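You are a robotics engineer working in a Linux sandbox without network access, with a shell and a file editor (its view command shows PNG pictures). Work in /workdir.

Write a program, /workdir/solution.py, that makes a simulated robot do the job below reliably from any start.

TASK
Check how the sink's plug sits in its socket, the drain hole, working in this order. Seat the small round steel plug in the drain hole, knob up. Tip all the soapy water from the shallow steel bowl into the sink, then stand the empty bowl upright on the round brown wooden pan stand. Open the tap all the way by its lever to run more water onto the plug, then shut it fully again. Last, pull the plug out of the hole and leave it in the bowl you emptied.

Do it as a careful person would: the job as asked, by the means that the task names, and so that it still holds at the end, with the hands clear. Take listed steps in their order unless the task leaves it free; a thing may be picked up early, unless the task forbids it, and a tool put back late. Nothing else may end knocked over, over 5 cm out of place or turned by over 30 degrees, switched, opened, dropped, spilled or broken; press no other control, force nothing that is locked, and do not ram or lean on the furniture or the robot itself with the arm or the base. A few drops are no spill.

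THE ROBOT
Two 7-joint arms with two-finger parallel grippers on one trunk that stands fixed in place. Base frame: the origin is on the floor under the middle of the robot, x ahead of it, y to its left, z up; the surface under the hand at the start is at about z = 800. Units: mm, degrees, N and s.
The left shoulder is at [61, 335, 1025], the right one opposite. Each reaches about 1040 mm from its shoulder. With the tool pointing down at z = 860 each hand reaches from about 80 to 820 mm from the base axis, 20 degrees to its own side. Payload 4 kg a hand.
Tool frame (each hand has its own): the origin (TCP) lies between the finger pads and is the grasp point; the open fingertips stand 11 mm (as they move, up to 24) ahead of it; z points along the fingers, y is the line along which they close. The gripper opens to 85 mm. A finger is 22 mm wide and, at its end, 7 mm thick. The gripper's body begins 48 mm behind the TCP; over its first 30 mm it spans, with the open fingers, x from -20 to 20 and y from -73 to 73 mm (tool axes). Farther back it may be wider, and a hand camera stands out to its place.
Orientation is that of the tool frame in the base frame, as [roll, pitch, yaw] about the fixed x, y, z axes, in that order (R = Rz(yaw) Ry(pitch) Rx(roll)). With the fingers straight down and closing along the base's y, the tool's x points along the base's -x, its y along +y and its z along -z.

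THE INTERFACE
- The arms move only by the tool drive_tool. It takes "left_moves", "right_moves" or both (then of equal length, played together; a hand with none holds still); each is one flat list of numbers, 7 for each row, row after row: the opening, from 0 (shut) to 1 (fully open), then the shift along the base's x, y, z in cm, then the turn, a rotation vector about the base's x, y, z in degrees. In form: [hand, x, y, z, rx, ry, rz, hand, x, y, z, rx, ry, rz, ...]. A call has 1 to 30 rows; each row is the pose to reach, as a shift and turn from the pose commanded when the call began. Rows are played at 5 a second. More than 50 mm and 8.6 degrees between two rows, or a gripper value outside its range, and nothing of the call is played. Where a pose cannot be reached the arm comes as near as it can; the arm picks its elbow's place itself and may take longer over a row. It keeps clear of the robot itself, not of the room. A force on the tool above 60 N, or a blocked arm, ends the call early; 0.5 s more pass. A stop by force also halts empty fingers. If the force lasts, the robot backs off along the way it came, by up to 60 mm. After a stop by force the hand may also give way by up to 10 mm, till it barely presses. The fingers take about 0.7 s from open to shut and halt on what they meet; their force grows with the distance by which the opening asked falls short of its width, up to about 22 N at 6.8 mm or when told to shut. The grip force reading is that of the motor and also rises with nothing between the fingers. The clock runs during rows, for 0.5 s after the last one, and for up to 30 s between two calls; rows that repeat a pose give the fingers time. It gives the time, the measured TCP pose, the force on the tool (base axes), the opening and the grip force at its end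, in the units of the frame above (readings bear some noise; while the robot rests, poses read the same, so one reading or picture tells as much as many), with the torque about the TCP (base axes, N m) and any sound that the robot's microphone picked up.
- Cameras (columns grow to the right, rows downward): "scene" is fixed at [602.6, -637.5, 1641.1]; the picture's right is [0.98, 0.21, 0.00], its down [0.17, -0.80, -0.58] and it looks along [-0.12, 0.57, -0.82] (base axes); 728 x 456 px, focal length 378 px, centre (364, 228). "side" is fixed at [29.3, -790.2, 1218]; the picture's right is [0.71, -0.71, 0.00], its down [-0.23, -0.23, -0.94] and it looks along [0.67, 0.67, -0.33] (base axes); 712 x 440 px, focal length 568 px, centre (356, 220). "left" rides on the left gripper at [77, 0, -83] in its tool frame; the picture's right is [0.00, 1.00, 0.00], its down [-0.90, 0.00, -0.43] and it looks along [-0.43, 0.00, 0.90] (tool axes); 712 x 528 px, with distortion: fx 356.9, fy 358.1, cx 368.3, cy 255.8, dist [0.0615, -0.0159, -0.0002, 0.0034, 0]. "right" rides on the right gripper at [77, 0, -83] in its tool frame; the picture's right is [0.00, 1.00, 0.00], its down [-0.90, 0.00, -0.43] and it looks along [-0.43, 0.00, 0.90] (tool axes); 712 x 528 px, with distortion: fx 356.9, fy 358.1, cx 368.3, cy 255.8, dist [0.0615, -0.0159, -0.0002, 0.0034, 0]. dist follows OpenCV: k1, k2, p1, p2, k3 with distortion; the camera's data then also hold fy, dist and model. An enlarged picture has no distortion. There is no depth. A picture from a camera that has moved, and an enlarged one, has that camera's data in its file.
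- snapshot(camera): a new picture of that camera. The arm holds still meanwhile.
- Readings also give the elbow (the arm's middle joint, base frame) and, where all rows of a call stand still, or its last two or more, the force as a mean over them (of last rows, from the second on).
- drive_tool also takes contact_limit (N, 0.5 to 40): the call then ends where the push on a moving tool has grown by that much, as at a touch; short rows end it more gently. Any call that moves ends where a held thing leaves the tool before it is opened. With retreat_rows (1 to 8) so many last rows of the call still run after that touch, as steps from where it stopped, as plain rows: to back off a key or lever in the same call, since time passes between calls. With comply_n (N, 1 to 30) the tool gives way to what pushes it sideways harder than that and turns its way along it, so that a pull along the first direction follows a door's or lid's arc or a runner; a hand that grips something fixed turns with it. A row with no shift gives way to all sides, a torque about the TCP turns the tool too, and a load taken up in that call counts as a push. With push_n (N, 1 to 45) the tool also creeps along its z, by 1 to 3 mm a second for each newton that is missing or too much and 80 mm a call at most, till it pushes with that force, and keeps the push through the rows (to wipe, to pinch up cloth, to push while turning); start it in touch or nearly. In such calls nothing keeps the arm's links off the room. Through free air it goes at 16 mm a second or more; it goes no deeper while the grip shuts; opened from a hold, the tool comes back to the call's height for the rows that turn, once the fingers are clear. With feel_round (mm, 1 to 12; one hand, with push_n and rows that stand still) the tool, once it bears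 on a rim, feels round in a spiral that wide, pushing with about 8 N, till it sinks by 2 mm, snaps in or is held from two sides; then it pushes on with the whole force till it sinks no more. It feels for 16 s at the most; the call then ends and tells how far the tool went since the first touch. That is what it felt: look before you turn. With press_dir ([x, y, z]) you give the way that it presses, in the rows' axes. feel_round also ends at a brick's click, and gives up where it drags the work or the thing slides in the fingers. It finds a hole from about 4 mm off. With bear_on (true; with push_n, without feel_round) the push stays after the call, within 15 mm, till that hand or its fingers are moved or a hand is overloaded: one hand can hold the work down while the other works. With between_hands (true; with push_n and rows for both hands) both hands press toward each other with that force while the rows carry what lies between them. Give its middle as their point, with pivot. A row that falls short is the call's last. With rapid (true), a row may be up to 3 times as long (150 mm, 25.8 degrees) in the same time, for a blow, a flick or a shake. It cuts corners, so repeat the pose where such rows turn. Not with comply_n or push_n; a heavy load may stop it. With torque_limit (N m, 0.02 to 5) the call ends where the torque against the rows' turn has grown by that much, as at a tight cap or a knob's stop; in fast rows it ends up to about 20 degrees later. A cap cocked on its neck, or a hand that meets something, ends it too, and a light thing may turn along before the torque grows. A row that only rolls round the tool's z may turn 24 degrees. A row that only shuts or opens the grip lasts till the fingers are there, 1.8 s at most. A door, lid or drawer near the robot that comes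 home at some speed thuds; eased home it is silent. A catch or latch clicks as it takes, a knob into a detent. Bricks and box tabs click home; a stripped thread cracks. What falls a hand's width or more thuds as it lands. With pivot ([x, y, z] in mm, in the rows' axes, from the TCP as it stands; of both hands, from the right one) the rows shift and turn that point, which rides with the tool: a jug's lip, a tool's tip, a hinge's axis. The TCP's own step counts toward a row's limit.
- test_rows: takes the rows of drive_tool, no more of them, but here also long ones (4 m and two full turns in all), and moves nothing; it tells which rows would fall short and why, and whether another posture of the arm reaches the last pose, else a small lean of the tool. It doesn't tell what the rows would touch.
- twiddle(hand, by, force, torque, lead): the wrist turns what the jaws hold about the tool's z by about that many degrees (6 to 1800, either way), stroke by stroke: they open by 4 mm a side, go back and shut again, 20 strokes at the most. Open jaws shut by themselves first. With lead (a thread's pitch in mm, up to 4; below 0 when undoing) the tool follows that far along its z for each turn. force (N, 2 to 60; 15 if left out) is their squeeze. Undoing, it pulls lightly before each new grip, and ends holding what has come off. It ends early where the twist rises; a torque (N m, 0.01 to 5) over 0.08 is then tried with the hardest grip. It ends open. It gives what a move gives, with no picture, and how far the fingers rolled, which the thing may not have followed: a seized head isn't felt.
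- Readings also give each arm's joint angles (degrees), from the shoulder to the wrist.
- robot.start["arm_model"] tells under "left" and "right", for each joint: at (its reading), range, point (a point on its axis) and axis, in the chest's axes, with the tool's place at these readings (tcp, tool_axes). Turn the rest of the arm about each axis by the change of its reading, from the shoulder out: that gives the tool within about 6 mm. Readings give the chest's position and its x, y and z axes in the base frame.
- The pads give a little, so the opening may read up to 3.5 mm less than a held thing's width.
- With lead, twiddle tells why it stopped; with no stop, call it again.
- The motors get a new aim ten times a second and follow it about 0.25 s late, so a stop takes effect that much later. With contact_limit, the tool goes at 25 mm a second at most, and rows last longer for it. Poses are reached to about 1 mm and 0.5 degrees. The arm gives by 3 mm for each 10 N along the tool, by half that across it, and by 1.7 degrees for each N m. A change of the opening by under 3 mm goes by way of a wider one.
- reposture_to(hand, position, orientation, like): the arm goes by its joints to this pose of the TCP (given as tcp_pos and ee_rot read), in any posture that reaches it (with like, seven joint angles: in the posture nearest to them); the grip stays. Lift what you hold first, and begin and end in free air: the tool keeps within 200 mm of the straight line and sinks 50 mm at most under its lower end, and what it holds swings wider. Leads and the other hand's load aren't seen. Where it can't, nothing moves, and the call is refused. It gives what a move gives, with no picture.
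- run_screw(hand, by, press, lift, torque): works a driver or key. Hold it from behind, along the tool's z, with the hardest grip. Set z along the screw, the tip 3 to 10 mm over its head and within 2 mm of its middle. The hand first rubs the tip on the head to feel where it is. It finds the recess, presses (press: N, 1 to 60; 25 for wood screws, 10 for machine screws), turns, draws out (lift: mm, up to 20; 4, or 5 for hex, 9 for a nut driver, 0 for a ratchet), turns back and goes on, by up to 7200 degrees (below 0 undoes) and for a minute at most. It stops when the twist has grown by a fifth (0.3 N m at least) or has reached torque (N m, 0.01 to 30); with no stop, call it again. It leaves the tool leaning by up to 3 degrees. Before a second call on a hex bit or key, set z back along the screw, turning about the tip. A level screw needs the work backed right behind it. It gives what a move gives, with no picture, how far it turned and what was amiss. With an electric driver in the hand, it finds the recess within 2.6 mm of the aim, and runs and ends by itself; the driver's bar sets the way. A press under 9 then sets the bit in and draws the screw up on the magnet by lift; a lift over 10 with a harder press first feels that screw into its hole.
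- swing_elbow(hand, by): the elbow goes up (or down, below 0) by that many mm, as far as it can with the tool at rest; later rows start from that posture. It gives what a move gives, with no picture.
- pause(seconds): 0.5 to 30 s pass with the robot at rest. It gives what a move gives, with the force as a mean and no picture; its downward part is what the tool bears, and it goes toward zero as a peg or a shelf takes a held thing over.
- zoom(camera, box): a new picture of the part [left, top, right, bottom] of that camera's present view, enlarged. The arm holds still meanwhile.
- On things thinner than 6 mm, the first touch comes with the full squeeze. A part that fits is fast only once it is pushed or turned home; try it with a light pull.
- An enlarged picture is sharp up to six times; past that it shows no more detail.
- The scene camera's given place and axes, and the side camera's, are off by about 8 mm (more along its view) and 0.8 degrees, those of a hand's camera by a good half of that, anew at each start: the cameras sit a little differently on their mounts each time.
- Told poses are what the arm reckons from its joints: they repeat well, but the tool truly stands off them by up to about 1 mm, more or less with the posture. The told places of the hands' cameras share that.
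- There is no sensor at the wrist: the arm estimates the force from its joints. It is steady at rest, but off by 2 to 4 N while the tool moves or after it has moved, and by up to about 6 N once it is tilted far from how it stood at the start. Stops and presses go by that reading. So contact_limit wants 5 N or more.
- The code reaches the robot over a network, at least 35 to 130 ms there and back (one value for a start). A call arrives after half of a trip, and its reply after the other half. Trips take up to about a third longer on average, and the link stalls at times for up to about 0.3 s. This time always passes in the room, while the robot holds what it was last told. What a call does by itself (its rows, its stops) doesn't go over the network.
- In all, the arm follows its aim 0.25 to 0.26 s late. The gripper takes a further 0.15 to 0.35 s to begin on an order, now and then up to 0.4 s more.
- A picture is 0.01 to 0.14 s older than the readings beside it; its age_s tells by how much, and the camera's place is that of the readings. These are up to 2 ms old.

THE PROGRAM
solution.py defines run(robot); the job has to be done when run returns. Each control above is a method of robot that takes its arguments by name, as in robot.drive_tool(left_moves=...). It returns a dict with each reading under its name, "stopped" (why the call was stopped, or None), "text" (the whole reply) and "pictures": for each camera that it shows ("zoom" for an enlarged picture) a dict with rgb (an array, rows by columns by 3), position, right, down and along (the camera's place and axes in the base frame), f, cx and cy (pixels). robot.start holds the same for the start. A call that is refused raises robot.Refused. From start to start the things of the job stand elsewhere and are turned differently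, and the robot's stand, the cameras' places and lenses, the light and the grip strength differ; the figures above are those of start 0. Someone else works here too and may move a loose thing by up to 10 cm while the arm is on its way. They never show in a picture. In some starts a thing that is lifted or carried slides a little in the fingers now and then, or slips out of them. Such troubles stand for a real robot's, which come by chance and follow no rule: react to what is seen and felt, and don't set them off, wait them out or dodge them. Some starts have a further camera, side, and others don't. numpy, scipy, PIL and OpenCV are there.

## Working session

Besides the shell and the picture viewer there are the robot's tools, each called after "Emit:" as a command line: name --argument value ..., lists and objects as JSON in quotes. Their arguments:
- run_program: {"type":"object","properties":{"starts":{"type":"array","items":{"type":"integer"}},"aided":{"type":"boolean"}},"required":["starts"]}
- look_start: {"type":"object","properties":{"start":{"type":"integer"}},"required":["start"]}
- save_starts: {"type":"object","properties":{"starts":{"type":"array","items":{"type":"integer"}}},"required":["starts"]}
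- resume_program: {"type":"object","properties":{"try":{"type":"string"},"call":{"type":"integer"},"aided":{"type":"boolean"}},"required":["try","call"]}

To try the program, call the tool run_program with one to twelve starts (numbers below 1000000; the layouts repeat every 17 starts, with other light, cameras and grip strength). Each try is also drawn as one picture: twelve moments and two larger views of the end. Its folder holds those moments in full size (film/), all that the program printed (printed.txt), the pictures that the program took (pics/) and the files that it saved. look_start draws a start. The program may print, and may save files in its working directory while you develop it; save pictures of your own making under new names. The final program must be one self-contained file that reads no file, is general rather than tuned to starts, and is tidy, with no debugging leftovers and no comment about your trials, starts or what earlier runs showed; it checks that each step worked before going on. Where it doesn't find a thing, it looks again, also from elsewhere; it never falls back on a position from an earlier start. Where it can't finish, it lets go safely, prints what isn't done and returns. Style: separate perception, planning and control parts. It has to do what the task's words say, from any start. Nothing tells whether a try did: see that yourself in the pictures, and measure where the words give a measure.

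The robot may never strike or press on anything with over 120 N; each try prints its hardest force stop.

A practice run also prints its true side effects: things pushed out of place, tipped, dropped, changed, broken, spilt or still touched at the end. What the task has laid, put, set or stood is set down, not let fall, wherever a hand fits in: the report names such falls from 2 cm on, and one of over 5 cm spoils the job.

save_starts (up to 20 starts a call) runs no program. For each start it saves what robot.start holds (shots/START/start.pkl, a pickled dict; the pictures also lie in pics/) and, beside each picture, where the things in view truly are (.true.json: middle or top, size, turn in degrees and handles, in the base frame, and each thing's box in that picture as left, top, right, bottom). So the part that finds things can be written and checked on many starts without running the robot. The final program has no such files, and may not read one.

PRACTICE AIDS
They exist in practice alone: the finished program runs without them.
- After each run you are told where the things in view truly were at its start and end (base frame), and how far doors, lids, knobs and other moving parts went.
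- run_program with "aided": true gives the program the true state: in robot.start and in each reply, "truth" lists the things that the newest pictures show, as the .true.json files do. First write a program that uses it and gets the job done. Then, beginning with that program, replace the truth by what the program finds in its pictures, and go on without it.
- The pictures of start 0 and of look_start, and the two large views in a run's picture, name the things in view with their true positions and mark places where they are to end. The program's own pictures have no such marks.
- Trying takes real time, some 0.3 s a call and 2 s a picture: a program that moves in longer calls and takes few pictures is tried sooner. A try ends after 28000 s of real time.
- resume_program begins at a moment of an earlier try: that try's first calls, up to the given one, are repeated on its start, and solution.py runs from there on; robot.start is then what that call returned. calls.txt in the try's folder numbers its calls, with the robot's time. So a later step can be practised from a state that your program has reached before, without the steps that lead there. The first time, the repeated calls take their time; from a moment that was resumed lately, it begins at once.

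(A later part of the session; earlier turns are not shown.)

View /workdir/view/all055a.png

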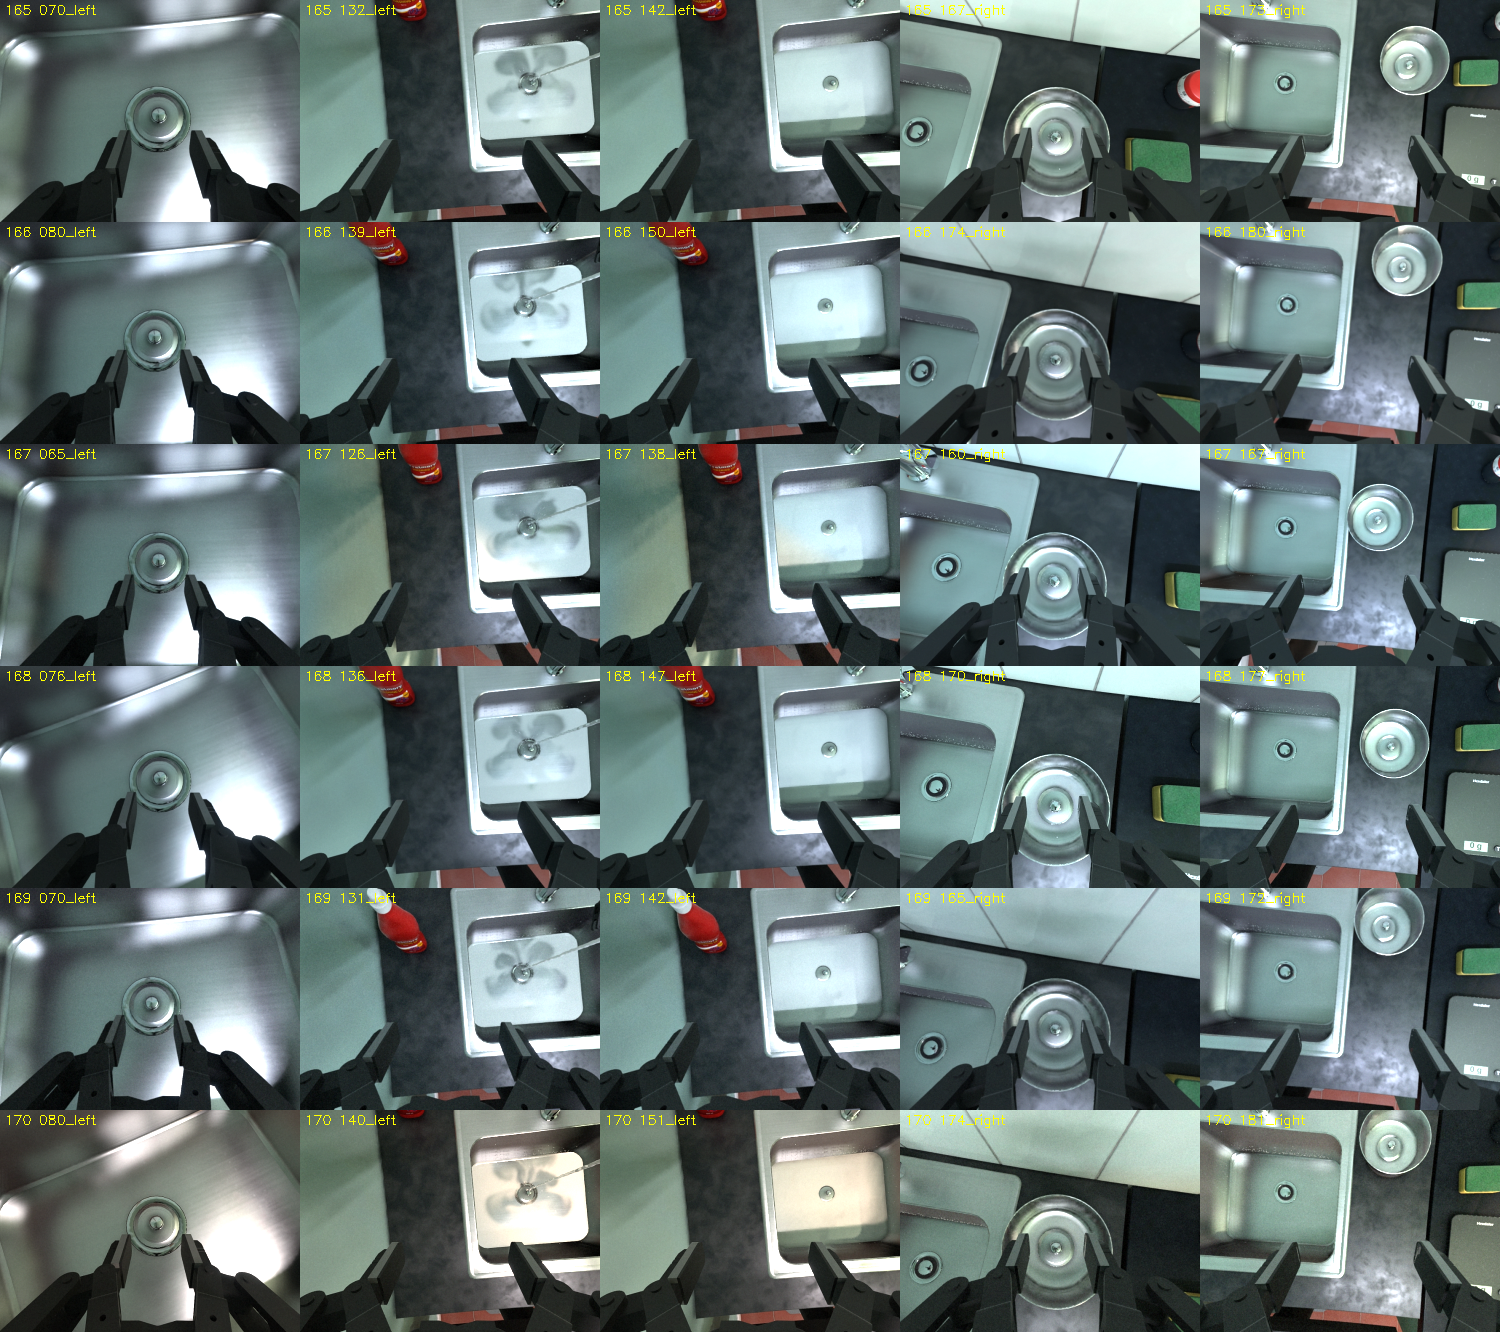

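View /workdir/view/all055b.png

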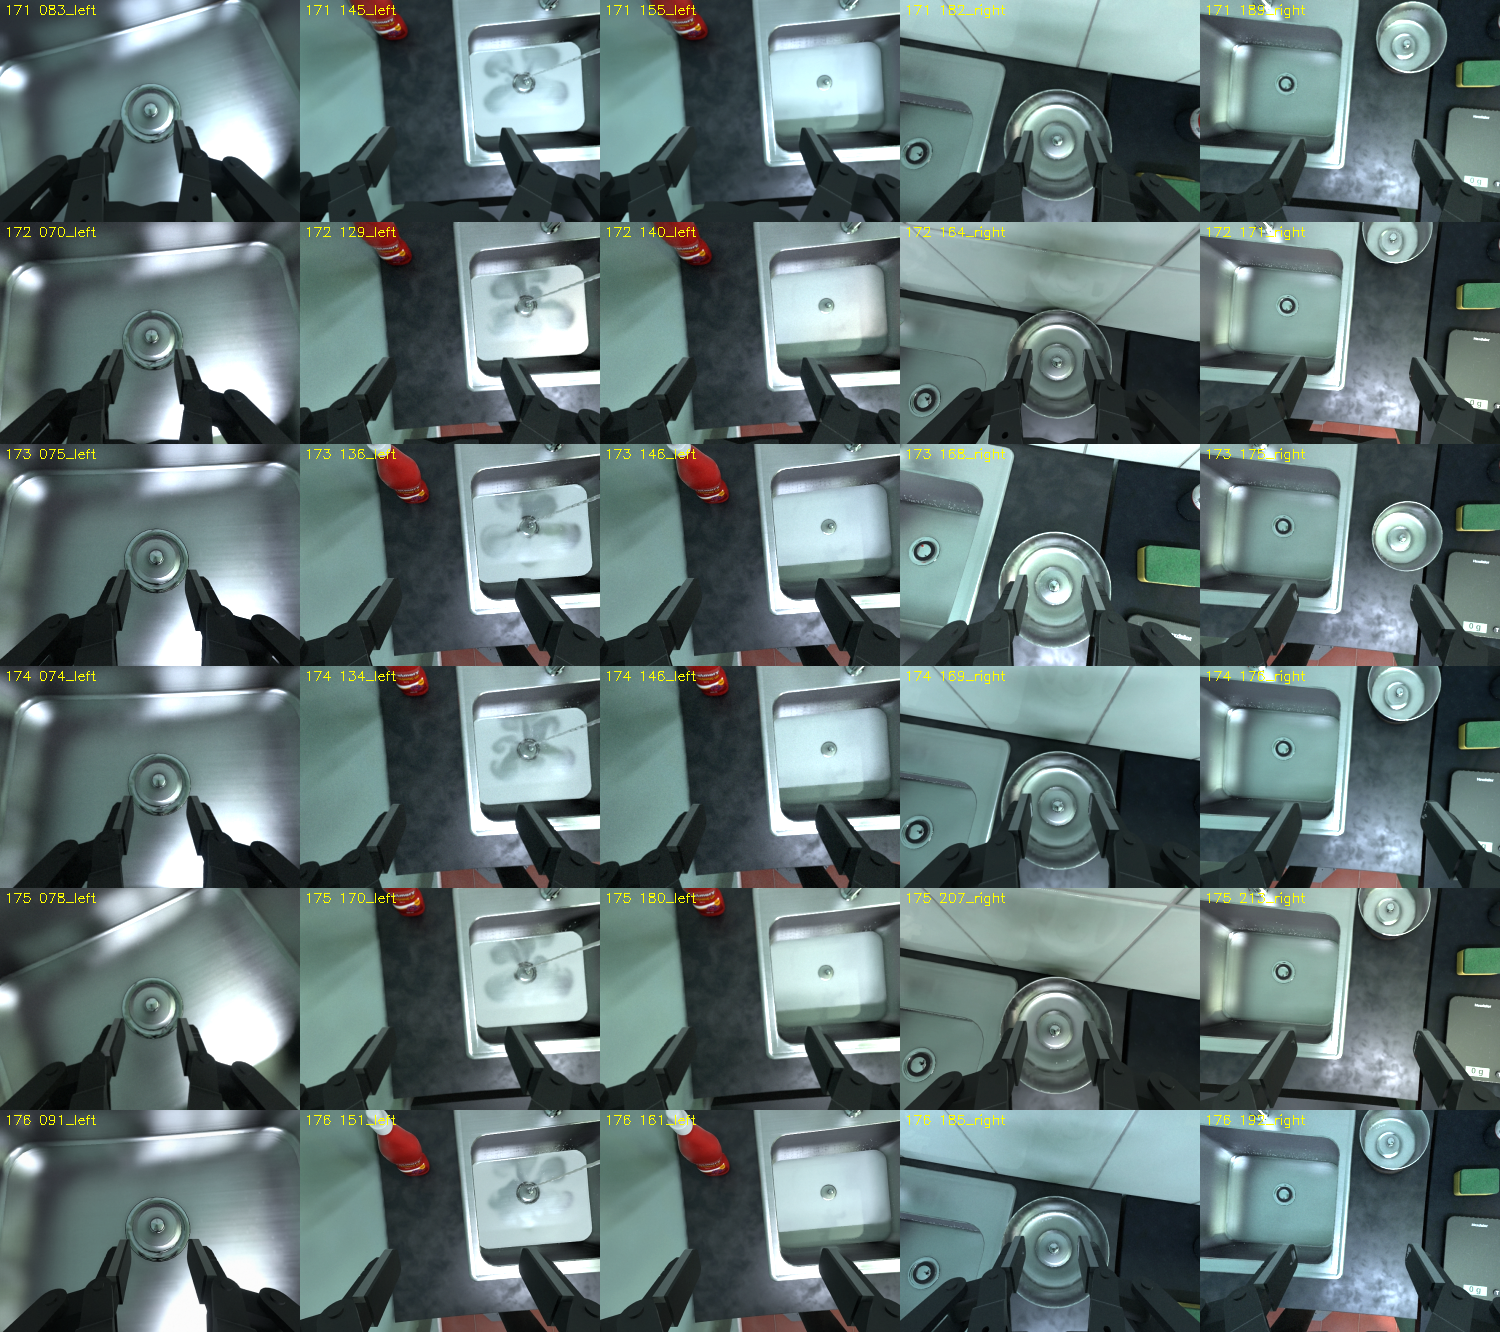

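View /workdir/view/inc055.png

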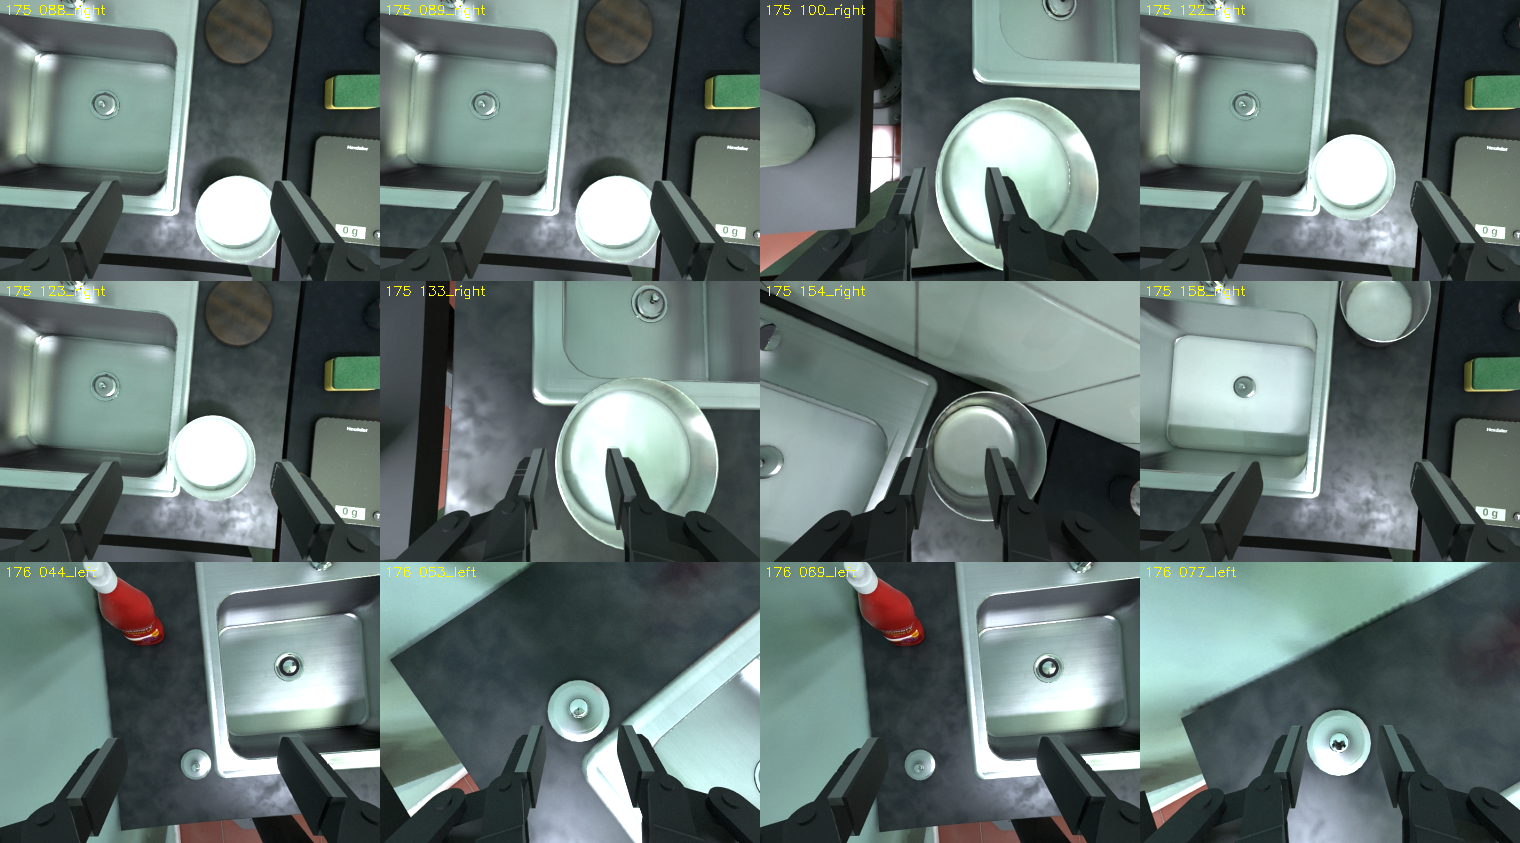

